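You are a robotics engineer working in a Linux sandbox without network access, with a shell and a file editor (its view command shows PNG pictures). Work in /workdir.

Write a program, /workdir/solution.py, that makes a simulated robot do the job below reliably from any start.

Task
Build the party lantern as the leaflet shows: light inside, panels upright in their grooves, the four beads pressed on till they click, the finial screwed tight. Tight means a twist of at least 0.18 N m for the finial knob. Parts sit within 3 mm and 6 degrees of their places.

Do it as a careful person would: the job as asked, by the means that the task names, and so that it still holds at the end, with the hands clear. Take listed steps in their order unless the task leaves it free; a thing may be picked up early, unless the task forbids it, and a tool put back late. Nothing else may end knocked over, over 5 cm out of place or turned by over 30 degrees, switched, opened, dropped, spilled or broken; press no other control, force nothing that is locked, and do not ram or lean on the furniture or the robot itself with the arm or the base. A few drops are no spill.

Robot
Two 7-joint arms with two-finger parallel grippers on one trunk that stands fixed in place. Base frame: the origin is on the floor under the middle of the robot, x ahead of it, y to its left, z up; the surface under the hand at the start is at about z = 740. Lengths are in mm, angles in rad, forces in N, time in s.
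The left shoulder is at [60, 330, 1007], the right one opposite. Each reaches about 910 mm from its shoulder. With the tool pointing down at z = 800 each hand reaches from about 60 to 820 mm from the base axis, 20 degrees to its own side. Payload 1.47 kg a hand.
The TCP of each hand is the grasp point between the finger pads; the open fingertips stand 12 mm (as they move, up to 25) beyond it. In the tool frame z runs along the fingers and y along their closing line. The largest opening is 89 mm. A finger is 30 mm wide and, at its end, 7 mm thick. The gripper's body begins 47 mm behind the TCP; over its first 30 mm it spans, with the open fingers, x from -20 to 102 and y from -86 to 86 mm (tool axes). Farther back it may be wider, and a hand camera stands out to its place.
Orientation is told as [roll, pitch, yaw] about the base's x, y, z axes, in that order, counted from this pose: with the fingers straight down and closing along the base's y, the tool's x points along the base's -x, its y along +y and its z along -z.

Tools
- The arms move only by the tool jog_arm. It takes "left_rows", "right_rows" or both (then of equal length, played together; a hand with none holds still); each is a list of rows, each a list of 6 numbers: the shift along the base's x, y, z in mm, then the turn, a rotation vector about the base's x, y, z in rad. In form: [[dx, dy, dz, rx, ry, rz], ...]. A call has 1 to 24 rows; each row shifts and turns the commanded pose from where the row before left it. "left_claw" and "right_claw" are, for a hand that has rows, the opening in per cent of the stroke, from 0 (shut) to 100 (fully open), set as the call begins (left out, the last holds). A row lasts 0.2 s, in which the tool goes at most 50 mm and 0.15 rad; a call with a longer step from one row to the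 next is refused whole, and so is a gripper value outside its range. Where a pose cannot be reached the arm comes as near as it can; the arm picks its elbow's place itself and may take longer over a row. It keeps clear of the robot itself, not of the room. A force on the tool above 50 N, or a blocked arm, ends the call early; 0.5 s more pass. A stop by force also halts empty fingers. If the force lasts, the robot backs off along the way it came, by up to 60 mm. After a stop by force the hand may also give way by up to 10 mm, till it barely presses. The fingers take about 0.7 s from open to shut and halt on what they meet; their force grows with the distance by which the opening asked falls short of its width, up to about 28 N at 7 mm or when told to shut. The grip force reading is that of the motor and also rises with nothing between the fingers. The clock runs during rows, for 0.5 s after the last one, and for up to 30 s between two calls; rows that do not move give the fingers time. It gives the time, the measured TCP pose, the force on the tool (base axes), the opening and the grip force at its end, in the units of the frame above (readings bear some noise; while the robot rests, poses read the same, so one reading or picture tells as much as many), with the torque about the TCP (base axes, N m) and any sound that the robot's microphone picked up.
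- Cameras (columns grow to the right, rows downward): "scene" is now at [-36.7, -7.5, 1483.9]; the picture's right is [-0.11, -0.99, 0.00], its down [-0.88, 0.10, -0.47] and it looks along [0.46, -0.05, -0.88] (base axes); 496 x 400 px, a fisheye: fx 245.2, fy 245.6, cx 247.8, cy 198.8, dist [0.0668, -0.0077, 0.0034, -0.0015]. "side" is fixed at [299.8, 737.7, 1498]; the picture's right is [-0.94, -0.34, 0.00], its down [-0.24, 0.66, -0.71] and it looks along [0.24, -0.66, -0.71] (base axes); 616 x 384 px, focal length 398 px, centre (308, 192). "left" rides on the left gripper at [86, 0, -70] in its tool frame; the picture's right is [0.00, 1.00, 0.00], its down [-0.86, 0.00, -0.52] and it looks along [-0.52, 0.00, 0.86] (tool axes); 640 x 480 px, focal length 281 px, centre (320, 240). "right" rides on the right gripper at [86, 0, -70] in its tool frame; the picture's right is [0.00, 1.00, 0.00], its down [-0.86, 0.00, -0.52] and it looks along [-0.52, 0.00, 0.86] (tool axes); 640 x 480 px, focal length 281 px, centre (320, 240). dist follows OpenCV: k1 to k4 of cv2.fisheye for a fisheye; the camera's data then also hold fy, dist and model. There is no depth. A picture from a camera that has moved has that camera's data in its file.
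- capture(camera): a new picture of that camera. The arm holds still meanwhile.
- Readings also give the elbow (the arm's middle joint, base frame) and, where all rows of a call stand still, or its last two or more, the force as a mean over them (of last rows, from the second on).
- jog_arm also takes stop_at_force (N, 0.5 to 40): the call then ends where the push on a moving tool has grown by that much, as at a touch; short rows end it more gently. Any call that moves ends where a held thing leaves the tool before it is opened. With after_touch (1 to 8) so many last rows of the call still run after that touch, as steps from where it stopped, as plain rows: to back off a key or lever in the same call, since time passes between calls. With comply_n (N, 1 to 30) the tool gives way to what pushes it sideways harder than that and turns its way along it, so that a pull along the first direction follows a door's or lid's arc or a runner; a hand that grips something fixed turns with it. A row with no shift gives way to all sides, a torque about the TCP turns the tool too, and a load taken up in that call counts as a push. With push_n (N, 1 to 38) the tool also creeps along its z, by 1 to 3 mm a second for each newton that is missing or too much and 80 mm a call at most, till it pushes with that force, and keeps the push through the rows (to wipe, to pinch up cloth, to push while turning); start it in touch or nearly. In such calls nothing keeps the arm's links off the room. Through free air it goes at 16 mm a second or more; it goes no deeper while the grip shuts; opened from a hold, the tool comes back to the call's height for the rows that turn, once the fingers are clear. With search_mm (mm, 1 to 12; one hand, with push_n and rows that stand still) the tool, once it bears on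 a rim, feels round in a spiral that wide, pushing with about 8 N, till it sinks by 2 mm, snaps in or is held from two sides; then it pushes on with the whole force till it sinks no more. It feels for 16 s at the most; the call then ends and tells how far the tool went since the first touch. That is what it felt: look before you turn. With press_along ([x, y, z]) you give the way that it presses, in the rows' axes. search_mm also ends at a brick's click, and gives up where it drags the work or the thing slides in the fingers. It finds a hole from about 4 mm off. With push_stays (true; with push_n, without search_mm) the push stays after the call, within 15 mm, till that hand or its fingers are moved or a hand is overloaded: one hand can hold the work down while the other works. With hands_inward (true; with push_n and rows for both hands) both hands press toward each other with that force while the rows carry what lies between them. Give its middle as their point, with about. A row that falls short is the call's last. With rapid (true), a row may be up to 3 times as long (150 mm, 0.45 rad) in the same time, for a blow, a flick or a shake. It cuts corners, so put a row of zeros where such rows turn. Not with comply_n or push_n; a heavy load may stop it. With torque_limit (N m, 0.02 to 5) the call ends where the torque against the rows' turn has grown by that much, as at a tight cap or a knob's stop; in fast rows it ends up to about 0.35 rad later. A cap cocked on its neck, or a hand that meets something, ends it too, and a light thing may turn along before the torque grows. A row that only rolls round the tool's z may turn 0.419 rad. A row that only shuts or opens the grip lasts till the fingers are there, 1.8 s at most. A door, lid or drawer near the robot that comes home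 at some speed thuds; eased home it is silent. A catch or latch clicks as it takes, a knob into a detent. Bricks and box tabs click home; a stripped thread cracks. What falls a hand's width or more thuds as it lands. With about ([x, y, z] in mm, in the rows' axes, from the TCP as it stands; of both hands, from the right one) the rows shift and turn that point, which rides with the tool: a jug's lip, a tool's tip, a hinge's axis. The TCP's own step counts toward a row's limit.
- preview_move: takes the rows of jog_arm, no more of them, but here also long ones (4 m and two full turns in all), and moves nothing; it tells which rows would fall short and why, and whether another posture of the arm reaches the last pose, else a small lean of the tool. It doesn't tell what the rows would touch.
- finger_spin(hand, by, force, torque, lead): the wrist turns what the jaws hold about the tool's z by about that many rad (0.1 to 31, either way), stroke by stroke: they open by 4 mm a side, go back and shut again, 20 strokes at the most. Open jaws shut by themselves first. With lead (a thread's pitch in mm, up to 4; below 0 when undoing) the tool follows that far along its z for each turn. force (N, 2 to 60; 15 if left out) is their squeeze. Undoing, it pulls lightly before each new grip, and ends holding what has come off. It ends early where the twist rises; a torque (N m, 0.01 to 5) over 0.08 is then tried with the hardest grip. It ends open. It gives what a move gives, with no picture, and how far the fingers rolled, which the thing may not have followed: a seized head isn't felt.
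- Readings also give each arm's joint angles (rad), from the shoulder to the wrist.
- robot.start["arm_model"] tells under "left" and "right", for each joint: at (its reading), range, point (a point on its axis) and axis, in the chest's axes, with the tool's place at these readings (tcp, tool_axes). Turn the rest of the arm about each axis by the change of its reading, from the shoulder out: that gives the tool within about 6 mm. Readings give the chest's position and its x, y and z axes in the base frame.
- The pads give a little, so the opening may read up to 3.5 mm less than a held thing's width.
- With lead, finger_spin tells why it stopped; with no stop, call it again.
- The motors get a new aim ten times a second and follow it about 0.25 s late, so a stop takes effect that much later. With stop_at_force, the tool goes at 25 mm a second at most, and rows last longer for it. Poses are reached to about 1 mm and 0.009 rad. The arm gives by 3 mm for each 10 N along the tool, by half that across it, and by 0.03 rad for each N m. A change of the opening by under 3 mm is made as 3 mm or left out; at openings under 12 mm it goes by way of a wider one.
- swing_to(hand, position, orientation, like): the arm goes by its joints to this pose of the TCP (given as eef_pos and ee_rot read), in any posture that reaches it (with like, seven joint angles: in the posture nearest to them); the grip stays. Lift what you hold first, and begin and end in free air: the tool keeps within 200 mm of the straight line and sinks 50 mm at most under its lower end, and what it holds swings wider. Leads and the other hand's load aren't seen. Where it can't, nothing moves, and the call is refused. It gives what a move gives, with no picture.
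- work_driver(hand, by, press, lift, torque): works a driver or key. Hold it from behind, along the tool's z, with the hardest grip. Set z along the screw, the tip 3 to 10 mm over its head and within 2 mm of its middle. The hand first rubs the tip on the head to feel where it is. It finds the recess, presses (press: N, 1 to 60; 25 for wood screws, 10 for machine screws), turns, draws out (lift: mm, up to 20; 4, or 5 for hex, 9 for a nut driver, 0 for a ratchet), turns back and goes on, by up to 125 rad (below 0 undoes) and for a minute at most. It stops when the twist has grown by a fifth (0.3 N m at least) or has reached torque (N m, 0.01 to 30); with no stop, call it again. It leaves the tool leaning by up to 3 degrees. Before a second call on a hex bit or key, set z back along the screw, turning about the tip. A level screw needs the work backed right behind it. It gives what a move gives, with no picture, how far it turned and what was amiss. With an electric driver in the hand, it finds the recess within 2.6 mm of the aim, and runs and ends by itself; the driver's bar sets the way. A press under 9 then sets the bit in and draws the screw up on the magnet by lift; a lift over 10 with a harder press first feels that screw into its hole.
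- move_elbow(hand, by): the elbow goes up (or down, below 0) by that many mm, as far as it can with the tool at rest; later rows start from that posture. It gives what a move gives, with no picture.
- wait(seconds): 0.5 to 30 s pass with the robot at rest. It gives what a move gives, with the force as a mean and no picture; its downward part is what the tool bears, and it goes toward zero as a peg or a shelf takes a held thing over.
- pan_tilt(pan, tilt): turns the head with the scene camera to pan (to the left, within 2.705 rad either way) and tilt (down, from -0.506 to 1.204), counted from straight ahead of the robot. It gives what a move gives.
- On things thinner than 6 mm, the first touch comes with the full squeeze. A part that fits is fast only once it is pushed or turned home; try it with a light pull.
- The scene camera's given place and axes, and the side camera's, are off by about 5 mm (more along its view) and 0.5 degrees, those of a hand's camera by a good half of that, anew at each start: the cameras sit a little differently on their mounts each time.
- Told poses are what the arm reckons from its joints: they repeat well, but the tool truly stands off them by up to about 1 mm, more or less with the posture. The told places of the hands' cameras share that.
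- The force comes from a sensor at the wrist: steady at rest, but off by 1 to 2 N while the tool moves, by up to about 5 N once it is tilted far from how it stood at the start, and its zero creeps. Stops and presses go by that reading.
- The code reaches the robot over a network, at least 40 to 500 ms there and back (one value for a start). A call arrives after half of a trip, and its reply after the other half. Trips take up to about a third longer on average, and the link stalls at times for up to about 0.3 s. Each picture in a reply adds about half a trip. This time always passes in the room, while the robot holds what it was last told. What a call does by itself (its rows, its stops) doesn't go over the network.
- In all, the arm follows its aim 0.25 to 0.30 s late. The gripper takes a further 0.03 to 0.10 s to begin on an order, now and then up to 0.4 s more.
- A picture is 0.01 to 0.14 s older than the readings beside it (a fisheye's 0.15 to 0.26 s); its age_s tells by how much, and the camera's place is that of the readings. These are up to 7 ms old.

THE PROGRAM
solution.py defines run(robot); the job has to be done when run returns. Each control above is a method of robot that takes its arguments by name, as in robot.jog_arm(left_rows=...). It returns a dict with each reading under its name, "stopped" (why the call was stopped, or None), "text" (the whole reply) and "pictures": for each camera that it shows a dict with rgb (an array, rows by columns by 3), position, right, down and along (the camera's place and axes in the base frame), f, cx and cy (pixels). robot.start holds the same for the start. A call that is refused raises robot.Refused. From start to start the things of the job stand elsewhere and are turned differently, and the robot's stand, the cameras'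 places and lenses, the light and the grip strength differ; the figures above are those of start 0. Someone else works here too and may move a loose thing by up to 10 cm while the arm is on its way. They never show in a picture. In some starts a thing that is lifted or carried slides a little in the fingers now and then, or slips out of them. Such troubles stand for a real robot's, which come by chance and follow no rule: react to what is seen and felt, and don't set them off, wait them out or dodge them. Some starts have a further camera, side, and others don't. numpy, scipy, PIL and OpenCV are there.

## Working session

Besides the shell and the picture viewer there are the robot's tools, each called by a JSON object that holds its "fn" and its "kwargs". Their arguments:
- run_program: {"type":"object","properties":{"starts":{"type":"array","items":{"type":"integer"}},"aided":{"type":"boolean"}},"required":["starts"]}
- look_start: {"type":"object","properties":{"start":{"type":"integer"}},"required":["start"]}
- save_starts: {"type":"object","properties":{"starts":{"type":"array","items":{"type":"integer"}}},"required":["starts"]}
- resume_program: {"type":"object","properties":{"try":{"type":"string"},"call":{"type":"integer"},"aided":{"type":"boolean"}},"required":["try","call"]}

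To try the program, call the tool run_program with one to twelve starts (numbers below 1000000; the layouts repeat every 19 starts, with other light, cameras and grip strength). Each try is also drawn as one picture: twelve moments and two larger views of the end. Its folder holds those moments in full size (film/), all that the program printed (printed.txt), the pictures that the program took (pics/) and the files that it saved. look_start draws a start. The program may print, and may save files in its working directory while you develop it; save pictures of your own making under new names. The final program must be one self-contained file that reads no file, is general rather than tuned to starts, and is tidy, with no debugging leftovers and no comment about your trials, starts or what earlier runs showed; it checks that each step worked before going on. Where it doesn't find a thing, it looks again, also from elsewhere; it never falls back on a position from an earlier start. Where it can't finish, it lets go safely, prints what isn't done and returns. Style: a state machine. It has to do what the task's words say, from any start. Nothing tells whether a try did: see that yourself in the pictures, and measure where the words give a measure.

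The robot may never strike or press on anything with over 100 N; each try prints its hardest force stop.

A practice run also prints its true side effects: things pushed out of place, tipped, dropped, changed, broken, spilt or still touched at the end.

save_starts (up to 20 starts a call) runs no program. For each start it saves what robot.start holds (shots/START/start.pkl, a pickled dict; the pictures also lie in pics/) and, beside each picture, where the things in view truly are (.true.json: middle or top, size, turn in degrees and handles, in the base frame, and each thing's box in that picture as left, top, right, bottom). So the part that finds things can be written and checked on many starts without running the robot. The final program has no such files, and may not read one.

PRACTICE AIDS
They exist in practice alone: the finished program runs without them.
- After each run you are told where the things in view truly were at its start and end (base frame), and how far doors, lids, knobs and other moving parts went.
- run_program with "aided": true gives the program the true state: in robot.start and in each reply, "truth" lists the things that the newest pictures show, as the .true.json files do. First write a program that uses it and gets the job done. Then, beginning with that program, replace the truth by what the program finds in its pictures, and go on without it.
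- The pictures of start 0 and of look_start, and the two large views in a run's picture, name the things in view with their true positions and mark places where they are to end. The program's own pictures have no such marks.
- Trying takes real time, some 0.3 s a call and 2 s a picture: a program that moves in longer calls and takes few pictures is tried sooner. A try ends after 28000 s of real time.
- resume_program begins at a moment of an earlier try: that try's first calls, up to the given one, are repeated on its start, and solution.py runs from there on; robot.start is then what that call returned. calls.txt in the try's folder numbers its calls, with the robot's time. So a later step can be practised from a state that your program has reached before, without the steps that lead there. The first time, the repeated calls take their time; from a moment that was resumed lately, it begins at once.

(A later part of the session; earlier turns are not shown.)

```bash
cd /workdir && ls && wc -l src/* && cat build.py ed.py
```

```text
build.py
cal1.py
cal2.py
cal3.py
cal9.pkl
colstat.py
dims.py
ed.py
ex1.py
ex2.py
ex3.py
ex4.py
explore_base.py
fit1.py
fit2.py
lg.py
lib.py
mk_ex.py
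mont.py
mounts.pkl
ortho.py
parts_fit.py
pics
runs
shots
show.py
solution.py
src
src_old
start0
t1.py
t2.py
t3.py
t4.py
t5.py
t6.py
t7.py
t8.py
t9.py
t_cal.py
t_plan.py
t_run.py
tt.py
v
z.py
zz.py
  110 src/a_head.py
  132 src/b_shape.py
  277 src/c_parts.py
  315 src/d_picture.py
  204 src/e_arm.py
  230 src/f_scene.py
  218 src/g_plan.py
  446 src/h_build.py
   74 src/z_dev.py
 2006 total
"""build.py [final] [--stop EXPR] [--resume RUN CALL [STATE]] [--patch CODE]"""
import glob,sys,argparse,pickle,base64
a=argparse.ArgumentParser(); a.add_argument('final',nargs='?'); a.add_argument('--stop',default='False'); a.add_argument('--resume',nargs='+'); a.add_argument('--patch',default='pass'); a=a.parse_args()
s=''.join(open(f).read() for f in sorted(glob.glob('/workdir/src/[a-y]_*.py')))
if a.final: s=''.join(l for l in s.splitlines(True) if not l.rstrip().endswith('#dev'))
else:
    s+=open('/workdir/src/z_dev.py').read()+f'def STOP(b): return {a.stop}\ndef PATCH(b):\n    {a.patch}\n'
    if a.resume:
        S=pickle.load(open(f'/workdir/runs/{a.resume[0]}/states.pkl','rb')); k=[k for k in S if k[0]==int(a.resume[1]) and (len(a.resume)<3 or k[1]==a.resume[2])][0]; print(k)
        s+=f'RESUME=({k[0]},{base64.b64encode(S[k])!r})\n'
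    else: s+='RESUME=None\n'
compile(s,'solution.py','exec'); open('/workdir/solution.py','w').write(s); print(len(s.splitlines()),'lines')
def sub(f,a,b):
    f='/workdir/src/'+f; s=open(f).read(); assert s.count(a)==1,(f,a,s.count(a)); open(f,'w').write(s.replace(a,b))
def between(f,a,z,b):
    """replaces from a up to (not including) z"""
    f='/workdir/src/'+f; s=open(f).read(); assert s.count(a)==1,(f,a,s.count(a)); i=s.index(a); j=s.index(z,i+1) if z else len(s); open(f,'w').write(s[:i]+b+s[j:])
```

```bash
cd /workdir && cat src/a_head.py src/b_shape.py src/c_parts.py
```

```text
"""Builds the party lantern in the order of its leaflet.

The hand cameras find the parts: colour marks give a rough pose, and a fit of the part's
edges gives the exact one.  A state machine (Builder) then takes each part through
choose, approach, grasp, carry, seat, fasten, release and check.

Lengths are in mm and angles in rad.  A pose is a 4x4 matrix; a part's own frame has
its origin in the middle of its foot and z along its axis.
"""
import functools
import heapq
import math
from collections import Counter, namedtuple

import cv2
import numpy as np
from scipy.spatial import ConvexHull
from scipy.spatial.transform import Rotation

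# ------------------------------------------------------------------ poses

X, Y, Z = np.eye(3)
DOWN = np.diag([-1.0, 1.0, -1.0])       # the tool's axes with the fingers straight down
QUARTER, HALF, FULL = math.pi / 2, math.pi, 2 * math.pi


def unit(v):
    return np.asarray(v, float) / (np.linalg.norm(v) + 1e-12)


def turn(vector):
    return cv2.Rodrigues(np.asarray(vector, float))[0]


def turn_of(matrix):
    return Rotation.from_matrix(matrix).as_rotvec()


def pose(position=(0, 0, 0), axes=None):
    result = np.eye(4)
    result[:3, 3] = position
    if axes is not None:
        result[:3, :3] = axes
    return result


def inverse(p):
    return pose(-p[:3, :3].T @ p[:3, 3], p[:3, :3].T)


def apply(p, points):
    return np.asarray(points, float) @ p[:3, :3].T + p[:3, 3]


def shifted(p, shift):
    return pose(p[:3, 3] + shift, p[:3, :3])


def nudged(p, step, axes=np.eye(3)):
    """The pose shifted by step[:3] and turned about its origin by step[3:6], both in axes."""
    return pose(p[:3, 3] + axes @ step[:3], turn(axes @ step[3:6]) @ p[:3, :3])


def step_between(a, b):
    """The shift and the turn, in the base's axes, that take the pose a to b."""
    return np.r_[b[:3, 3] - a[:3, 3], turn_of(b[:3, :3] @ a[:3, :3].T)]


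def gap_between(a, b):
    """How far apart two poses are: a distance and an angle."""
    step = step_between(a, b)
    return np.linalg.norm(step[:3]), np.linalg.norm(step[3:])


def raised(p, height):
    return shifted(p, Z * height)


def upright(position, yaw=0.0):
    return pose(position, turn(Z * yaw))


def yaw_of(p):
    return np.arctan2(p[..., 1, 0] - p[..., 0, 1], p[..., 0, 0] + p[..., 1, 1])


def tilt_of(p):
    return math.acos(np.clip(p[2, 2], -1, 1))


def rotation_onto(a, b):
    """The least turn that takes the direction a to b."""
    return unit(np.cross(a, b)) * math.acos(np.clip(unit(a) @ unit(b), -1, 1))


def wrap(angle, period=FULL):
    return (angle + period / 2) % period - period / 2


def heading(angle):
    return np.array([math.cos(angle), math.sin(angle), 0.0])


def apart(a, b):
    """The level distance of two poses."""
    return float(np.linalg.norm(a[:2, 3] - b[:2, 3]))


def ramp(value, zero, one):
    return np.clip((value - zero) / (one - zero), 0, 1)


# ------------------------------------------------------------------ shapes

TONES = ("red", "green", "gold", "brown", "white", "paper", "dark", "gleam")
CORNERS = ((1, 1), (-1, 1), (-1, -1), (1, -1))


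def box(x, y, z):
    return [(i, j, k) for i in x for j in y for k in z]


def square(half, z, centre=(0, 0)):
    return [(centre[0] + i * half, centre[1] + j * half, z) for i, j in CORNERS]


def circle(radius, z, centre=(0, 0), sides=24):
    return [(centre[0] + radius * math.cos(a), centre[1] + radius * math.sin(a), z)
            for a in np.arange(sides) * FULL / sides]


def turned(profile, centre=(0, 0), sides=24):
    return [point for radius, z in profile for point in circle(radius, z, centre, sides)]


def spaced(a, b, spacing):
    count = max(1, round(np.linalg.norm(b - a) / spacing))
    return a + (np.arange(count)[:, None] + 0.5) / count * (b - a)


class Shape:
    """Convex solids, and sample points on those of their edges that a picture can show."""

    def __init__(self, spacing=2.0):
        self.spacing = spacing
        self.hulls, self.planes, self.tones = [], [], []
        self.edges = np.zeros((0, 14))      # point, tangent, two face normals, tone, is a rim
        self.wire = np.zeros((0, 3))        # points on all edges, for clearances

    def edge(self, a, b, first, second, tone, rim, keep):
        rest = np.r_[unit(b - a), first, second, TONES.index(tone), rim]
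        rows = [np.r_[point, rest] for point in spaced(a, b, self.spacing) if keep(point)]
        self.edges = np.vstack([self.edges, *rows])

    def solid(self, points, tone, keep=lambda point: True):
        """Adds the convex hull of the points; keep(point) tells which of its edges show."""
        hull = ConvexHull(np.asarray(points, float))
        self.hulls.append(hull.points[hull.vertices])
        self.planes.append(np.unique(hull.equations.round(5), axis=0))
        self.tones.append(tone)
        wire = [self.wire, self.hulls[-1]]
        for face, others in enumerate(hull.neighbors):
            for corner, other in enumerate(others):
                first, second = hull.equations[face, :3], hull.equations[other, :3]
                if other > face and first @ second < 0.99999:
                    a, b = hull.points[np.delete(hull.simplices[face], corner)]
                    wire.append(spaced(a, b, 2 * self.spacing))
                    if keep:
                        self.edge(a, b, first, second, tone, False, keep)
        self.wire = np.vstack(wire)
        return self

    def rim(self, loop, face, tone, keep=lambda point: True):
        """Adds the rim of a face: anticlockwise about its normal for a hole, else clockwise."""
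        loop = np.asarray(loop, float)
        for a, b in zip(loop, np.roll(loop, -1, axis=0)):
            self.edge(a, b, face, unit(np.cross(face, b - a)), tone, True, keep)
        return self

    def add(self, other, at):
        axes = at[:3, :3]
        self.hulls += [apply(at, hull) for hull in other.hulls]
        for planes in other.planes:
            normals = planes[:, :3] @ axes.T
            self.planes.append(np.c_[normals, planes[:, 3] - normals @ at[:3, 3]])
        self.tones += other.tones
        vectors = (other.edges[:, 3:12].reshape(-1, 3) @ axes.T).reshape(-1, 9)
        self.edges = np.vstack([self.edges, np.c_[apply(at, other.edges[:, :3]), vectors, other.edges[:, 12:]]])
        self.wire = np.vstack([self.wire, apply(at, other.wire)])
        return self

    def finish(self):
        corners = np.vstack(self.hulls)
        self.corners = corners[ConvexHull(corners).vertices]
        self.low, self.high = corners.min(0), corners.max(0)
        self.middle = (self.low + self.high) / 2
        self.balls = [(h.mean(0), np.linalg.norm(h - h.mean(0), axis=1).max()) for h in self.hulls]
        self.wire = self.wire[np.unique(np.round(self.wire / 2), axis=0, return_index=True)[1]]
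        return self

    def hides(self, eye, points):
        """Which of the points lie behind this shape as seen from the eye (own frame)."""
        hidden = np.zeros(len(points), bool)
        rays = points - eye
        squares = (rays * rays).sum(1)
        for planes, (centre, radius) in zip(self.planes, self.balls):
            along = np.clip(rays @ (centre - eye) / squares, 0, 1)
            near = np.linalg.norm(eye + along[:, None] * rays - centre, axis=1) < radius
            near = np.flatnonzero(near & ~hidden)
            if len(near):
                rate = rays[near] @ planes[:, :3].T
                rate[np.abs(rate) < 1e-9] = 1e-9
                hit = -(planes[:, :3] @ eye + planes[:, 3]) / rate
                enter = np.where(rate < 0, hit, 0).max(1)
                leave = np.where(rate > 0, hit, 1).min(1)
                hidden[near] = enter < leave
        return hidden

    def distance(self, points, limit):
        """How near the points (own frame) come at the least, up to limit; below 0 inside."""
        points = points[((points > self.low - limit) & (points < self.high + limit)).all(1)]
        if not len(points):
            return limit
        return min(limit, min((points @ p[:, :3].T + p[:, 3]).max(1).min() for p in self.planes))


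def joined(bodies):
    """One shape made of (shape, pose) pairs."""
    whole = Shape()
    for shape, at in bodies:
        whole.add(shape, at)
    return whole.finish()


def clearance(shape, at, other, there, limit):
    """The room between two shapes, up to limit."""
    to_other = inverse(there) @ at
    corners = apply(to_other, shape.corners)
    if (corners.min(0) > other.high + limit).any() or (corners.max(0) < other.low - limit).any():
        return limit
    return min(other.distance(apply(to_other, shape.wire), limit),
               shape.distance(apply(inverse(to_other), other.wire), limit))


# ------------------------------------------------------------------ the hand

STROKE = 89.0
MOUNT = pose((86.3, 0, -70.2), turn(Y * -0.5438) @ turn(Z * QUARTER))       # the camera's told pose on the tool


def tip_reach(opening):
    """How far the fingertips stand beyond the TCP."""
    return math.sqrt(55.0 ** 2 - (opening / 2 - 9.0) ** 2) - 30.04


def finger_shape():
    """The finger on the tool's +y side, with the middle of its pad's end at the origin."""
    def slab(half, faces, end, radius, back):
        arc = [(half - radius + radius * math.cos(a), end - radius + radius * math.sin(a))
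               for a in np.linspace(0, QUARTER, 4)] + [(half, back)]
        return [(side * x, y, z) for x, z in arc for side in (-1, 1) for y in faces]

    shape = Shape(1.0)
    shape.solid(slab(14.8, (0, 3.7), -0.9, 3, -39), "dark", lambda p: p[2] > -35)
    shape.solid(slab(16, (3.7, 7), 0.4, 4, -40), "dark", lambda p: p[2] > -17)
    shape.solid(box((-8, 8), (7, 12.5), (-40, -9)), "dark", None)
    shape.solid(box((-17, 17), (2, 20), (-58, -41)), "dark", None)
    return shape.finish()


def palm_shape():
    """The gripper's body with its camera and the wrist."""
    shape = Shape(3.0)
    shape.solid(box((-22, 22), (-52, 52), (-47,)) + box((-37, 37), (-52, 52), (-150,)), "white", None)
    shape.solid(box((-57, -30), (-17, 17), (-125, -80)), "dark", None)
    shape.solid(box((72, 105), (-14, 14), (-100, -78)) + box((90, 96), (-14, 14), (-65,)), "dark", None)
    shape.solid(box((72,), (-8, 8), (-100, -85)) + box((37,), (-8, 8), (-132, -115)), "dark", None)
    shape.solid(turned([(42, -150), (48, -290)], sides=8), "white", None)
    return shape.finish()


FINGER, PALM = finger_shape(), palm_shape()
LINK = Shape(3.0).solid(box((-16, 16), (2, 20), (-44,)) + box((-16, 16), (45,), (-60, -85))
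                        + box((-16, 16), (8,), (-85,)), "dark", None).finish()
FOREARM = Shape(8.0).solid(turned([(55, -45), (55, 350)], sides=8), "white", None).finish()


def finger_poses(tool, opening):
    return [tool @ upright((0, side * opening / 2, tip_reach(opening)), QUARTER * (1 - side))
            for side in (1, -1)]


def hand_bodies(tool, opening):
    """The two fingers, then the rest of the hand, as (shape, pose) pairs."""
    fingers = finger_poses(tool, opening)
    return [(shape, at) for shape in (FINGER, LINK) for at in fingers] + [(PALM, tool)]


@functools.lru_cache(maxsize=None)
def hand_shapes(opening):
    """The fingers as one shape and the rest of the hand as another, in the tool's frame."""
    bodies = hand_bodies(np.eye(4), opening)
    return joined(bodies[:2]), joined(bodies[2:])


# ------------------------------------------------------------------ the kit

TABLE, MAT = 740.0, 749.0               # levels
PLATE, ROD_TOP = 20.0, 146.0            # heights in the lantern's base
RODS = [(55.0 * i, 55.0 * j) for i, j in CORNERS]


def base_shape():
    shape = Shape(3.0).solid(square(75, 0) + square(75, PLATE), "brown", None)
    shape.rim(square(75, PLATE)[::-1], Z, "brown")
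    for rod in RODS:
        shape.solid(turned([(2.5, PLATE), (2.5, ROD_TOP - 2), (1.2, ROD_TOP)], rod, 12), "gold",
                    lambda p: p[2] > PLATE + 5)
        shape.rim(square(10.3, PLATE, rod), Z, "brown")
    return shape.solid(turned([(23.9, PLATE), (23.9, PLATE + 5.6)]), "gold").finish()


def light_shape():
    shape = Shape(2.0).solid(turned([(19, 0), (19, 28), (18.3, 28.7), (16.5, 29)]), "white")
    shape.rim(circle(16.1, 29), Z, "white")
    flame = turned([(3.3, 32.3), (4.1, 34.8), (3.5, 39.3), (0.6, 46.3)], sides=12)
    return shape.solid(flame, "gold", lambda p: p[2] > 32.8).finish()


def post_shape():
    shape = Shape(2.0).solid(square(6, 0) + square(6, 110), "red", None)
    for i, j in CORNERS:
        shape.solid(box((2.7 * i, 10 * i), (2.7 * j, 10 * j), (0, 110)), "red",
                    lambda p: abs(p[:2]).max() > 6.5 and 0 < p[2] < 110)
    quarter = np.array([(10, 10), (10, 2.7), (6, 2.7), (6, -2.7), (10, -2.7)], float)
    outline = np.vstack([quarter @ turn(Z * k * QUARTER)[:2, :2] for k in range(4)])
    shape.rim(np.c_[outline, np.full(20, 110)], Z, "gleam").rim(circle(3.05, 110, sides=12), Z, "gleam")
    for k in range(4):
        side = upright((0, 0, 0), k * QUARTER)
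        for left in (-10, 2.7):
            face = apply(side, [(10, left, 0), (10, left, 110), (10, left + 7.3, 110), (10, left + 7.3, 0)])
            shape.rim(face, side[:3, 0], "red", lambda p: p[2] < 0.1)
    return shape.rim(np.c_[outline[::-1], np.zeros(20)], -Z, "gleam").finish()


def panel_shape():
    shape = Shape(1.0).solid(box((-48, 48), (-2, 2), (0, 101)), "gold")
    top = [(48 * i, 2 * j, 101) for i, j in CORNERS[::-1]]
    return shape.rim(top, Z, "gold", lambda p: abs(p[0]) > 47.9).finish()


def frame_shape():
    shape = Shape(3.0)
    for side in (1, -1):
        shape.solid(box((35.3 * side, 72 * side), (-72, 72), (0, 12)), "brown", None)
        shape.solid(box((-35.3, 35.3), (35.3 * side, 72 * side), (0, 12)), "brown", None)
    shape.rim(square(71.9, 12)[::-1], Z, "brown").rim(square(35.3, 12), Z, "brown")
    for rod in RODS:
        shape.rim(circle(3.5, 12, rod, 12), Z, "brown")
    return shape.finish()


def bead_shape():
    return Shape(1.5).solid(turned([(9, 0), (9, 15), (6.4, 18.6), (2.5, 20.8)]), "gold").finish()


def large_roof_shape():
    shape = Shape(2.5)
    shape.solid(square(66, 33) + square(66, 36.6) + square(38, 45), "green", None)
    shape.solid(square(38, 45) + square(18, 56), "green", None)
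    shape.rim(square(66, 36.6)[::-1], Z, "green", lambda p: abs(p[:2]).min() < 62)
    shape.solid(square(18, 56) + square(18, 76), "red", lambda p: p[2] > 59)
    shape.solid(square(5, 76) + square(5, 90) + square(3, 96), "red", lambda p: 77 < p[2] < 95.9)
    shape.solid(turned([(2.5, 96), (2.5, 109), (1.8, 110)], sides=12), "gold", lambda p: p[2] > 97)
    shape.solid(square(32, 0) + square(39.5, 7.5) + square(39.5, 33), "red", None)
    return shape.finish()


def small_roof_shape():
    shape = Shape(2.0).solid(square(40, 0) + square(40, 2.7) + square(11, 12), "green", None)
    shape.rim(square(40, 2.7)[::-1], Z, "green", lambda p: abs(p[:2]).min() < 36)
    shape.solid(square(11, 12) + square(11, 26), "red", lambda p: p[2] > 15)
    return shape.rim(square(5.5, 26), Z, "red").finish()


def finial_shape():
    shape = Shape(1.5)
    shape.solid(turned([(10.4, 0), (12.9, 3.2), (12.9, 13.4), (9.6, 16.7), (6.3, 19)]), "gold", lambda p: p[2] < 18.9)
    shape.solid(turned([(6.3, 19), (8.3, 23.9), (5.7, 30.1), (0.6, 35)]), "gold", lambda p: p[2] > 19.1)
    return shape.finish()


def marks(tone, points, weight=1.0):
    """Points at which a thing shows the tone or, with a weight below 0, doesn't."""
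    return [(*point, TONES.index(tone), weight) for point in points]


def border(half, z, along):
    """Points on the sides of a square."""
    return [p for t in along for p in ((half, t, z), (-half, t, z), (t, half, z), (t, -half, z))]


def column(heights, x=0.0, y=0.0):
    return [(x, y, z) for z in heights]


def lying(radius, middle, axis=Y):
    """The pose of a part that lies on its side."""
    return pose(Z * radius, turn(axis * QUARTER)) @ pose(-Z * middle)


class Kind:
    """A sort of thing.

    period is the turn about its axis after which it looks the same (0 if it is round).
    Its marks within core of the middle show however it is turned.  rests are the poses
    in which it can stand or lie, each with the headings that differ.
    """

    def __init__(self, name, shape, period, core, signs, count=1, side=None, headings=None):
        self.name, self.shape, self.period, self.core, self.count = name, shape, period, core, count
        self.marks = np.array(signs, float)
        if headings is None:
            headings = np.arange(0, period or 0.1, QUARTER / 12)
        self.rests = [(np.eye(4), headings)]
        if side is not None:
            self.rests.append((side, np.arange(0, FULL, FULL / (48 if period else 12))))

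    def ways_to_lie(self, middle):
        """Poses with its middle at this point: upright, and on its side, level or slanting."""
        turns = [turn(Z * yaw) @ turn(Y * tilt) for tilt in (1.15, QUARTER, 2.0) for yaw in np.arange(16) * FULL / 16]
        return [pose(middle, axes) @ pose(-self.shape.middle) for axes in [np.eye(3), *turns]]

    def twins(self, at):
        """The poses that look the same as this one."""
        if not self.period and tilt_of(at) > 0.1:
            at = self.nearest(at, pose(axes=turn(rotation_onto(Z, at[:3, 2]))
                                       @ turn(Z * math.atan2(at[1, 2], at[0, 2]))))
        return [at @ upright((0, 0, 0), yaw) for yaw in np.arange(0, FULL - 0.01, self.period or FULL / 24)]

    def nearest(self, at, like):
        """Of the poses that look the same as at, the one that is turned most like the other."""
        yaw = yaw_of(inverse(at) @ like)
        return at @ upright((0, 0, 0), yaw - wrap(yaw, self.period) if self.period else yaw)


BASE = Kind("base", base_shape(), QUARTER, 70,
            marks("brown", circle(66, PLATE, sides=8) + border(69, PLATE, (-68, -35, 35)))
            + marks("gold", circle(23, 25, sides=6) + [(*rod, z) for rod in RODS for z in (60, 100, 138)])
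            + marks("brown", border(86, PLATE, (-60, 0, 60)), -0.4))
LIGHT = Kind("light", light_shape(), 0, 15,
             marks("white", circle(14, 28, sides=8) + circle(12, 16, sides=4)) + marks("gold", column((36, 39)), 2)
             + marks("white", circle(32, 22, sides=8), -1), side=lying(19, 15))
POST = Kind("post", post_shape(), QUARTER, 10,
            marks("red", column((6, 25, 45, 55, 65, 85)) + square(7, 109) + square(7, 4))
            + marks("red", circle(20, 108, sides=8), -0.5), count=4, side=lying(10, 55))
PANEL = Kind("panel", panel_shape(), HALF, 5,
             marks("gold", [(x, 0, 99) for x in range(-44, 45, 11)] + column((40, 60, 80), 45)
                   + column((40, 60, 80), -45)) + marks("gold", [(-58, 0, 99), (58, 0, 99)], -1), count=4)
FRAME = Kind("top frame", frame_shape(), QUARTER, 62,
             marks("brown", circle(61, 12, sides=8) + border(67, 12, (-66, -35, 35)) + border(41, 12, (-40, 0)))
             + marks("brown", border(82, 12, (-60, 0, 60)) + square(20, 12), -0.7))
BEAD = Kind("bead", bead_shape(), 0, 12,
            marks("gold", circle(6, 11, sides=6) + column((4, 17))) + marks("gold", circle(19, 10, sides=10), -0.7),
            count=4, side=lying(9, 10))
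LARGE_ROOF = Kind("large roof", large_roof_shape(), QUARTER, 60,
                  marks("green", border(59, 38, (-45, 0, 45)) + border(42, 44, (0,))) + marks("red", square(11, 75))
                  + marks("green", border(76, 36, (-55, 0, 55)), -0.7))
SMALL_ROOF = Kind("small roof", small_roof_shape(), QUARTER, 36,
                  marks("green", border(33, 4, (-22, 0, 22))) + marks("red", square(7, 24))
                  + marks("green", border(50, 3, (-32, 0, 32)), -0.7))
FINIAL = Kind("finial", finial_shape(), 0, 12,
              marks("gold", circle(10, 8, sides=6) + column((3, 14, 22, 26, 29)))
              + marks("gold", circle(24, 8, sides=10), -0.5), side=lying(12.9, 8))
KNOBS = (BEAD, FINIAL)      # these two may be taken for each other

# The posts stand on a row of pins on the mat and the panels in a row of racks beside them.
# The mat's frame has its origin under the first pin.
MAT_MIDDLE, MAT_HALF, MAT_CORNER = np.array([90.0, -155.0]), np.array([159.5, 379.0]), 18.0
STORED = ([(POST, upright((60.0 * k, 0, 0))) for k in range(4)]
          + [(PANEL, upright((60.0 * k, 130, 0), QUARTER)) for k in range(4)])
HOLDERS = {POST: Shape().solid(square(2, 0) + square(2, 26), "dark", None).finish(),
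           PANEL: Shape().solid(box((-49, 49), (-11, 11), (0, 19)), "dark", None).finish()}
STORE = Kind("rows of posts and panels", joined((kind.shape, at) for kind, at in STORED), FULL, 10,
             [(*apply(at, mark[:3]), *mark[3:]) for kind, at in STORED for mark in kind.marks],
             headings=np.arange(-0.6, 0.61, 0.025))
LEAFLET = Kind("leaflet", Shape(5.0).solid(box((-8, 180), (-220, 220), (0,)) + box((-8,), (-220, 220), (15,))
                                           + box((152, 180), (-220, 220), (272,)), "paper", None).finish(), FULL, 30,
               marks("paper", [(x, y, 10 + 1.56 * x) for x in (4, 20, 50) for y in np.linspace(-195, 195, 9)])
               + marks("paper", [(-16, y, 0) for y in np.linspace(-195, 195, 14)]
                       + [(x, y, 10 + 1.56 * x) for x in (4, 20) for y in (-235, 235)], -1),
               headings=np.arange(-0.6, 0.61, 0.04))


# The steps of the leaflet, each with the part's place in the base's frame, and for each
# kind the heights above its place at which it passes a rim; the first has to be met exactly.
Step = namedtuple("Step", "kind place")
FRAME_FOOT, ROOF_FOOT = 122.0, 126.5
STEPS = ([Step(LIGHT, upright(Z * PLATE))]
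         + [Step(POST, upright((*rod, FRAME_FOOT - 110))) for rod in RODS]
         + [Step(PANEL, upright(55 * heading(k * QUARTER) + Z * PLATE, (k + 1) * QUARTER)) for k in range(4)]
         + [Step(FRAME, upright(Z * FRAME_FOOT))]
         + [Step(BEAD, upright((*rod, FRAME_FOOT + 12.7))) for rod in RODS]
         + [Step(LARGE_ROOF, upright(Z * ROOF_FOOT)), Step(SMALL_ROOF, upright(Z * (ROOF_FOOT + 76))),
            Step(FINIAL, upright(Z * (ROOF_FOOT + 102)))])
RIMS = {LIGHT: (5.6,), POST: (134, 8), PANEL: (102, 126), FRAME: (24,), BEAD: (11, 6), LARGE_ROOF: (7.5,),
        SMALL_ROOF: (34, 20, 14), FINIAL: (8,)}

# How a part is taken: the fingers close along its y to this width, on the point touch,
# which lies bite behind their tips and may be moved along x by one of slides.
Grip = namedtuple("Grip", "width touch bite slides")
GRIPS = {LIGHT: Grip(38, (0, 0, 20), 11, (0,)),
         POST: Grip(20, (0, 0, 94), 16, (0,)),
         PANEL: Grip(4, (0, 0, 86), 18, (0, -20, 20)),
         FRAME: Grip(36.7, (0, -53.65, 7), 6, (0,)),
         BEAD: Grip(18, (0, 0, 9.5), 7, (0,)),
         LARGE_ROOF: Grip(36, (0, 0, 68), 9, (0,)),
         SMALL_ROOF: Grip(22, (0, 0, 21), 6.5, (0,)),
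         FINIAL: Grip(25.8, (0, 0, 10), 7.5, (0,))}
```

```bash
cd /workdir && cat src/h_build.py
```

```text
# ------------------------------------------------------------------ the state machine

class Builder:
    """Each state is a method that does its share of the work and gives the next state."""

    TRIES = 10          # for each part
    HOME = 2.5          # how near a part has to be to its place
    TWIST = 0.25        # N m, for the finial

    def __init__(self, robot):
        self.robot, self.scene = robot, Scene()
        self.arms = [Arm(robot, "left"), Arm(robot, "right")]
        self.planner = Planner(self.scene, self.arms)
        self.state, self.todo, self.tries = "begin", list(STEPS), 0
        self.unmeasured, self.views = list(self.arms), []
        self.thing = self.plan = self.lost_at = None
        self.afterwards = None

    def run(self):
        while self.state:
            mark(self)  #dev
            try:
                self.state = getattr(self, self.state)()
            except (Trouble, self.robot.Refused) as trouble:
                print(f"{self.state}: {trouble}")
                note("TROUBLE", trouble)  #dev
                self.tries += 1
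                self.state = "recover" if self.tries < self.TRIES + 4 and self.state != "finish" else None
        left = Counter(step.kind.name for step in self.todo)
        print("Not done: " + ", ".join(f"{name} ({count})" for name, count in left.items()) if left
              else "The lantern is built.")

    # ---- helpers

    @property
    def arm(self):
        return self.planner.working

    @property
    def step(self):
        return self.todo[0]

    @property
    def width(self):
        return GRIPS[self.thing.kind].width

    @property
    def held(self):
        """The held part's pose in the tool's frame, or None."""
        return self.plan.arm.load[0][1] if self.plan and self.plan.arm.load else None

    @held.setter
    def held(self, at):
        self.plan.arm.load = [] if at is None else [(self.thing.kind.shape, at)]

    def travel(self, arm, goal, opening=None):
        self.planner.hand_over_to(arm)
        arm.move(self.planner.route(arm, goal, max(arm.opening, opening or 0)), opening)

    def look_at(self, point, height, twist=None, arm=None):
        if arm is None:
            arm = min((arm for arm in self.arms if not arm.load),
                      key=lambda a: np.linalg.norm(point - a.shoulder) - 150 * (a is self.arm))
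        if twist is None:
            twist = float(np.clip(arm.twist, -2, 2))
        self.travel(arm, self.planner.view(arm, point, height, twist), STROKE)
        return arm.look()

    def look_again(self, point, height):
        """Looks at the point from another side."""
        return self.look_at(point, height, self.arm.twist - math.copysign(1.6, self.arm.twist), self.arm)

    def seek(self, pictures, centre, radius):
        self.scene.find((LARGE_ROOF, FRAME, SMALL_ROOF, LIGHT, POST, BEAD, FINIAL), pictures,
                        self.scene.spots(centre, radius))

    def lose(self, thing):
        self.lost_at = thing.middle
        self.scene.loose.remove(thing)
        return "choose"

    def holding(self):
        return abs(self.plan.arm.opening - self.width) < min(5.0, 0.6 * self.width)

    def see_held(self):
        """Takes a picture, and measures in it how the part sits in the fingers."""
        if not self.holding():
            raise Trouble(f"the {self.thing.kind.name} has left the fingers")
        picture = self.arm.look()
        fit = self.scene.fit_held(self.thing.kind.shape, self.held, tip_reach(self.width) - 8, picture)
        if fit.support > 0.35:
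            held, planned = inverse(picture.tool) @ fit.pose, inverse(self.plan.hold.tool)
            self.held = pose(held[:3, 3], planned[:3, :3]) if gap_between(held, planned)[1] < 0.02 else held
        return picture

    def sees_lantern(self, picture):
        """Measures where the lantern stands, which may have been pushed."""
        scene, held = self.scene, [(shape, picture.tool @ at) for shape, at in self.arm.load]
        return scene.track_lantern([picture], held) or (scene.find_lantern([picture], 130, held)
                                                        and scene.track_lantern([picture], held))

    def pick_pose(self):
        """The pose in which the part is to be taken, moved as it has been seen to move since the plan was made."""
        return self.thing.kind.nearest(self.thing.pose, self.plan.seen) @ inverse(self.plan.seen) @ self.plan.pick.part

    def goal(self):
        """The pose in which the part is to be left."""
        if not self.plan.seats:
            return self.plan.put.part
        depth = RIMS[self.thing.kind][0]
        entry = self.scene.base @ raised(self.step.place, depth)
        return self.thing.kind.nearest(upright(entry[:3, 3] - Z * depth, yaw_of(entry)), self.plan.put.part)

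    def short_by(self):
        """How far the held part is above its place."""
        return (self.plan.arm.tool @ self.held)[2, 3] - self.goal()[2, 3]

    def let_go(self):
        """Opens the fingers and lifts them off the part."""
        arm, thing = self.arm, self.thing
        thing.pose, thing.sure, self.held = arm.tool @ self.held, False, None
        self.scene.loose.append(thing)
        arm.set_fingers(self.width + GAP)
        arm.move([raised(arm.aim, 15), arm.within_reach(raised(arm.aim, 55))])

    # ---- states: finding

    def begin(self):
        """Finds the base in the first pictures, or else by looking over the table."""
        if self.scene.find_lantern([arm.picture(self.robot.start["pictures"][arm.side]) for arm in self.arms], 400):
            return "measure"
        self.afterwards = "measure"
        return "relocate"

    def relocate(self):
        """Looks for the lantern from above, further and further from its last place."""
        scene = self.scene
        for shift in ((0, 0), (-90, 90), (-90, -90), (60, 200), (60, -200), (-150, 300), (-150, -300)):
            point = np.r_[scene.base[:2, 3] + shift, MAT]
            if scene.find_lantern([self.look_at(point, scene.lantern.high[2] + 80)], 400):
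                return self.afterwards
        self.tries += 3
        raise Trouble("the lantern is not in view")

    def measure(self):
        """Measures one arm's camera on the base, and has it look over its side of the kit."""
        scene, arm = self.scene, self.unmeasured[0]
        views, side = [], math.copysign(1, arm.twist)
        for twist in (1.9, 0.3, -1.4):
            views.append(self.look_at(scene.base[:3, 3], 195, side * twist, arm))
        if not scene.find_lantern(views[-1:], 140):
            self.tries, self.afterwards = self.tries + 1, "choose"
            return "relocate"
        base, support = calibrate(views, scene.base)
        note("calibrated", arm.side, base, support, step_between(MOUNT, views[0].mount) * [1, 1, 1, 1e3, 1e3, 1e3])  #dev
        if support < 0.5:
            raise Trouble("the views of the base don't agree")
        scene.base, arm.mount = base, views[0].mount
        views += [self.look_at(base[:3, 3] + (-60, across * arm.sign, 0), 215, None, arm) for across in (200, 380)]
        self.views += views
        self.unmeasured.remove(arm)
        return "choose"

    def take_stock(self):
        """Finds the mat, the leaflet and the parts in the pictures taken so far."""
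        scene = self.scene
        if not scene.find_store(self.views):
            self.views = [self.look_at(scene.base[:3, 3] + 230 * heading(self.tries + k * FULL / 6), 220)
                          for k in range(6)]
            raise Trouble("the posts and panels were not found")
        scene.find_leaflet(self.views)
        self.seek(self.views, apply(scene.mat, (*MAT_MIDDLE, 0)), 520)
        self.views, self.tries = [], 0
        return "choose"

    def search(self):
        """Looks where a part was last seen, and then all over the mat and around it."""
        scene, kind = self.scene, self.step.kind
        points = [apply(scene.mat, (*(MAT_MIDDLE + (x, y)), 0)) for x in (-130, 110) for y in range(-380, 381, 190)]
        point = np.r_[(self.arm.tool[:3, 3] if self.lost_at is None else self.lost_at)[:2], MAT]
        while True:
            pictures = []
            for look in (self.look_at, self.look_again):
                pictures.append(look(point, 165))
                self.seek(pictures, point, 260)
                if any(thing.kind is kind for thing in scene.loose):
                    self.lost_at = None
                    return "choose"
            if not points:
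                self.tries += 4
                raise Trouble(f"the {kind.name} was not found")
            points.sort(key=lambda p: -np.linalg.norm(p - point))
            point = points.pop()

    def inspect(self):
        """Looks closely, from two sides, at a part that lies or leans."""
        scene, thing = self.scene, self.thing
        point = np.r_[thing.middle[:2], MAT]
        pictures = [self.look_at(point, 90), self.look_again(point, 90)]
        found = scene.sightings(thing.kind, pictures, scene.spots(point, 24), thing)
        if not found:
            self.tries += 1
            return self.lose(thing)
        thing.kind, thing.pose, thing.sure = found[0].kind, found[0].fit.pose, True
        note("inspected", thing.kind.name, thing.pose, found[0].fit.support, found[0].colour, "headroom", scene.headroom(thing.kind.shape, thing.pose))  #dev
        return "choose"

    def choose(self):
        """Picks a part for the next step, and plans how to move it."""
        if not self.todo or self.tries >= self.TRIES:
            return "finish"
        if self.unmeasured or self.scene.mat is None:
            return "measure" if self.unmeasured else "take_stock"
        planner, place = self.planner, self.step.place
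        things = [thing for thing in self.scene.loose if thing.kind is self.step.kind]
        if not things:
            return "search"
        target = self.scene.base @ place
        things.sort(key=lambda t: (t is not self.thing, tilt_of(t.pose) > 0.5, abs(t.pose[0, 3] - target[0, 3])))
        for self.thing in things:
            if not self.thing.sure:
                return "inspect"
            self.plan = (planner.to_lantern(self.thing, place) or planner.to_its_foot(self.thing)
                         or planner.to_a_better_place(self.thing))
            if self.plan:
                return "approach"
        self.tries += 2
        raise Trouble(f"there is no way to take the {self.step.kind.name}")

    # ---- states: taking

    def approach(self):
        """Goes above the part, and makes sure that it still is where it was."""
        plan, thing = self.plan, self.thing
        self.travel(plan.arm, raised(plan.pick.part, plan.pick.lift) @ plan.hold.tool, self.width + GAP)
        self.tries += 1
        if not self.scene.track(thing, self.arm.look()):
            return self.lose(thing)
        distance, angle = gap_between(self.pick_pose(), plan.pick.part)
        if distance > 4 or angle > 0.15:
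            thing.sure = self.scene.stands_on_mat(thing.kind, thing.pose)
            return "choose"
        return "grasp"

    def grasp(self):
        """Feels down around the part, closes on it and lifts it."""
        arm, plan, thing = self.arm, self.plan, self.thing
        part = self.pick_pose()
        hover = raised(part, plan.pick.lift) @ plan.hold.tool
        arm.move([raised(hover, -10)])
        if arm.lower(plan.pick.lift - 10, 6):
            if arm.tool[2, 3] > hover[2, 3] - plan.pick.lift + 2.5:
                raise Trouble(f"the fingers met something beside the {thing.kind.name}")
            arm.follow([raised(arm.tool, 1.5)])
        if not self.scene.track(thing, arm.look()) or apart(self.pick_pose(), part) > 3.5:
            raise Trouble(f"the {thing.kind.name} is not between the fingers")
        arm.set_fingers(0)
        if not self.holding():
            raise Trouble(f"the fingers closed to {arm.opening:.0f} mm on the {thing.kind.name}")
        held = inverse(plan.hold.tool)
        held[[0, 2], 3] = (inverse(arm.tool) @ self.pick_pose())[[0, 2], 3]
        self.held = held
        self.scene.loose.remove(thing)
        if arm.follow([raised(arm.aim, 12), raised(arm.aim, 28)], stop_at_force=20):
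            raise Trouble(f"the {thing.kind.name} did not come up")
        arm.move([hover])
        self.see_held()
        return "carry"

    def carry(self):
        arm = self.plan.arm
        hover = raised(self.goal(), self.plan.put.lift) @ inverse(self.held)
        if self.plan.seats and arm.span(hover) > arm.SPAN + 4:
            return "take_back"
        self.travel(arm, hover)
        return "line_up" if self.plan.seats else "set_down"

    def take_back(self):
        self.plan = self.plan._replace(put=self.plan.pick, seats=False)
        return "carry"

    def set_down(self):
        """Leaves the part on the mat, to be taken again with a better hold."""
        arm, put = self.arm, self.plan.put
        self.see_held()
        arm.move([raised(put.part, put.lift - 10) @ inverse(self.held)])
        if arm.lower(put.lift - 10, 4):
            arm.follow([raised(arm.tool, 1.0)])
        self.let_go()
        self.thing.pose = self.scene.at_rest(self.thing.kind, self.thing.pose)
        return "choose"

    # ---- states: placing

    def line_up(self):
        """Brings the held part exactly over its place, as the hand's camera sees both."""
        arm = self.arm
        for _ in range(3):
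            if not self.sees_lantern(self.see_held()):
                self.tries, self.afterwards = self.tries + 1, "carry"
                return "relocate" if self.tries < self.TRIES else "take_back"
            wanted = raised(self.goal(), self.plan.put.lift)
            error = step_between(arm.tool @ self.held, wanted)
            note("error", error * [1, 1, 1, 1e3, 1e3, 1e3])  #dev
            if np.abs(error[:2]).max() > 12 or np.abs(error[3:]).max() > 0.15:
                self.tries += 1
                return "carry" if self.tries < self.TRIES else "take_back"
            arm.settle(self.held, wanted, 1.0 if self.thing.kind in (POST, PANEL, FINIAL) else 1.4)
            note("settled", step_between(arm.tool @ self.held, wanted) * [1, 1, 1, 1e3, 1e3, 1e3])  #dev
            if np.abs(error[:2]).max() < 2.5 and np.abs(error[3:]).max() < 0.025:
                break
        return "seat"

    def seat(self):
        """Lowers the part till it is home, feeling for the way in where it meets a rim."""
        arm, kind = self.arm, self.thing.kind
        enough = {BEAD: 9.5, FINIAL: 9.5}.get(kind, self.HOME)
        arm.clicked = False
        for _ in range(4):
            depth = self.short_by()
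            arm.lower(depth + 2.5, 6, [depth - rim for rim in RIMS[kind]])
            note("lowered", self.short_by(), arm.force)  #dev
            seen = self.sees_lantern(self.see_held())
            note("seated", self.short_by())  #dev
            if self.short_by() < enough:
                return {BEAD: "click", FINIAL: "screw"}.get(kind, "release")
            if not seen or apart(arm.tool @ self.held, self.goal()) > 4.5:
                break
            arm.press(10, 0.4, search_mm=3)
            note("searched", self.short_by(), arm.force)  #dev
            if self.short_by() > depth - 2 and depth < self.plan.put.lift - 4:
                break
        if self.tries > 1 and self.short_by() < 24 and kind not in (BEAD, FINIAL):
            return "release"        # it may have slid in the fingers unseen; the check will tell
        raise Trouble(f"the {kind.name} stops {self.short_by():.0f} mm short of its place")

    def click(self):
        """Presses the bead on as hard as the fingers can hold it."""
        if not self.arm.clicked:
            self.arm.press(17, 1.6)
            note("pressed", self.short_by(), self.arm.force, self.arm.clicked)  #dev
        if self.short_by() > 5:
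            raise Trouble("the bead does not go onto its rod")
        self.let_go()
        return "check" if self.arm.clicked else "press_home"

    def press_home(self):
        """Presses the bead on with the shut fingertips, harder each time, till it clicks."""
        arm, axes = self.arm, self.arm.aim[:3, :3]
        self.sees_lantern(arm.look())
        top = self.goal()[:3, 3] + Z * BEAD.shape.high[2]
        arm.move([arm.aim, pose(top + Z * 14 - axes[:, 2] * tip_reach(0), axes)], 0)
        arm.lower(16, 4, [8])
        for force in (24, 31, 38):
            if not arm.clicked:
                arm.press(force, 1.6)
                note("pressed", force, arm.tool[2, 3] + axes[2, 2] * tip_reach(0) - top[2], arm.force, arm.clicked)  #dev
        arm.move([raised(arm.aim, 15), arm.within_reach(raised(arm.aim, 55))], self.width + GAP)
        return "check"

    def screw(self):
        for _ in range(6):
            self.arm.spin(31, force=20, torque=self.TWIST, lead=1.25)
            note("spun", self.short_by(), self.arm.force, self.arm.text[-600:].replace("\n", " / "))  #dev
            self.arm.look()
            if self.arm.stopped or self.arm.rolled < 12:
                break
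        return "tighten"

    def tighten(self):
        """Turns the finial with the hardest grip, and reads the twist."""
        arm = self.arm
        for limit in (0.12, 0.22):
            arm.move(arm.sweep(arm.aim, arm.posed(arm.aim[:3, 3], 1.0), arm.twist), self.width + 10)
            arm.set_fingers(0)
            note("before", arm.torque, arm.tool)  #dev
            arm.jog([[0, 0, 0, 0, 0, -0.035]] * 24, torque_limit=limit)
            note("after", arm.torque, arm.tool)  #dev
            self.sees_lantern(arm.look())
            arm.set_fingers(self.width + 10)
        return "release"

    def release(self):
        self.let_go()
        return "check"

    def check(self):
        """Looks whether the part sits in its place; if it doesn't, it is taken up again."""
        scene, thing, kind = self.scene, self.thing, self.thing.kind
        picture = self.arm.look() if self.afterwards != "check" else self.look_at(self.goal()[:3, 3], 150)
        self.afterwards = None
        if not self.sees_lantern(picture) and self.tries < self.TRIES:
            self.tries, self.afterwards = self.tries + 1, "check"
            return "relocate"
        place, others = kind.nearest(scene.base @ self.step.place, thing.pose), scene.bodies(thing)
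        fit = max((Fit(kind.shape, raised(place, height), [picture], [0.5, 0.5, 3, 0.01, 0.01, 0.02], others)
                   for height in (0, *RIMS[kind])), key=lambda fit: fit.support)
        note("checked", inverse(place) @ fit.pose, fit.support, fit.count)  #dev
        distance, angle = gap_between(place, fit.pose)
        if fit.support < scene.FOUND:
            self.tries += 1
            return "choose"
        if distance > self.HOME + 0.5 or angle > 0.07:
            thing.pose, thing.sure = fit.pose, True
            raise Trouble(f"the {kind.name} is {distance:.0f} mm off its place")
        scene.loose.remove(thing)
        scene.add_to_lantern(self.todo.pop(0))
        self.tries, self.thing = 0, None
        return "choose"

    # ---- states: trouble and the end

    def recover(self):
        """Gets the hand clear, and goes on from what it finds between its fingers."""
        arm = self.arm
        if arm is None:
            return "choose"
        if self.held is not None:
            self.planner.working = arm = self.plan.arm
            if self.holding():
                over_place = apart(arm.tool @ self.held, self.goal()) < 20
                rise = self.plan.put.lift - self.short_by() if over_place else 30
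                if not arm.follow([arm.within_reach(raised(arm.aim, max(rise, 5)))], stop_at_force=15):
                    return "carry" if self.tries < self.TRIES or not self.plan.seats else "take_back"
            self.let_go()
            if self.plan.seats and apart(self.thing.pose, self.goal()) < 20:
                return "check"
            self.lost_at = self.thing.middle
            self.scene.loose.remove(self.thing)
            return "choose"
        if self.thing in self.scene.loose and apart(self.thing.pose, self.scene.base) > 90:
            self.thing.sure = False
            arm.set_fingers(max(arm.opening, self.width + GAP))
        arm.move([arm.within_reach(raised(arm.aim, np.clip(1000 - arm.aim[2, 3], 5, 70)))])
        return "choose"

    def finish(self):
        """Takes the hands away from the work."""
        for arm in self.arms:
            self.planner.park(arm)


def run(robot):
    Builder(robot).run()
```

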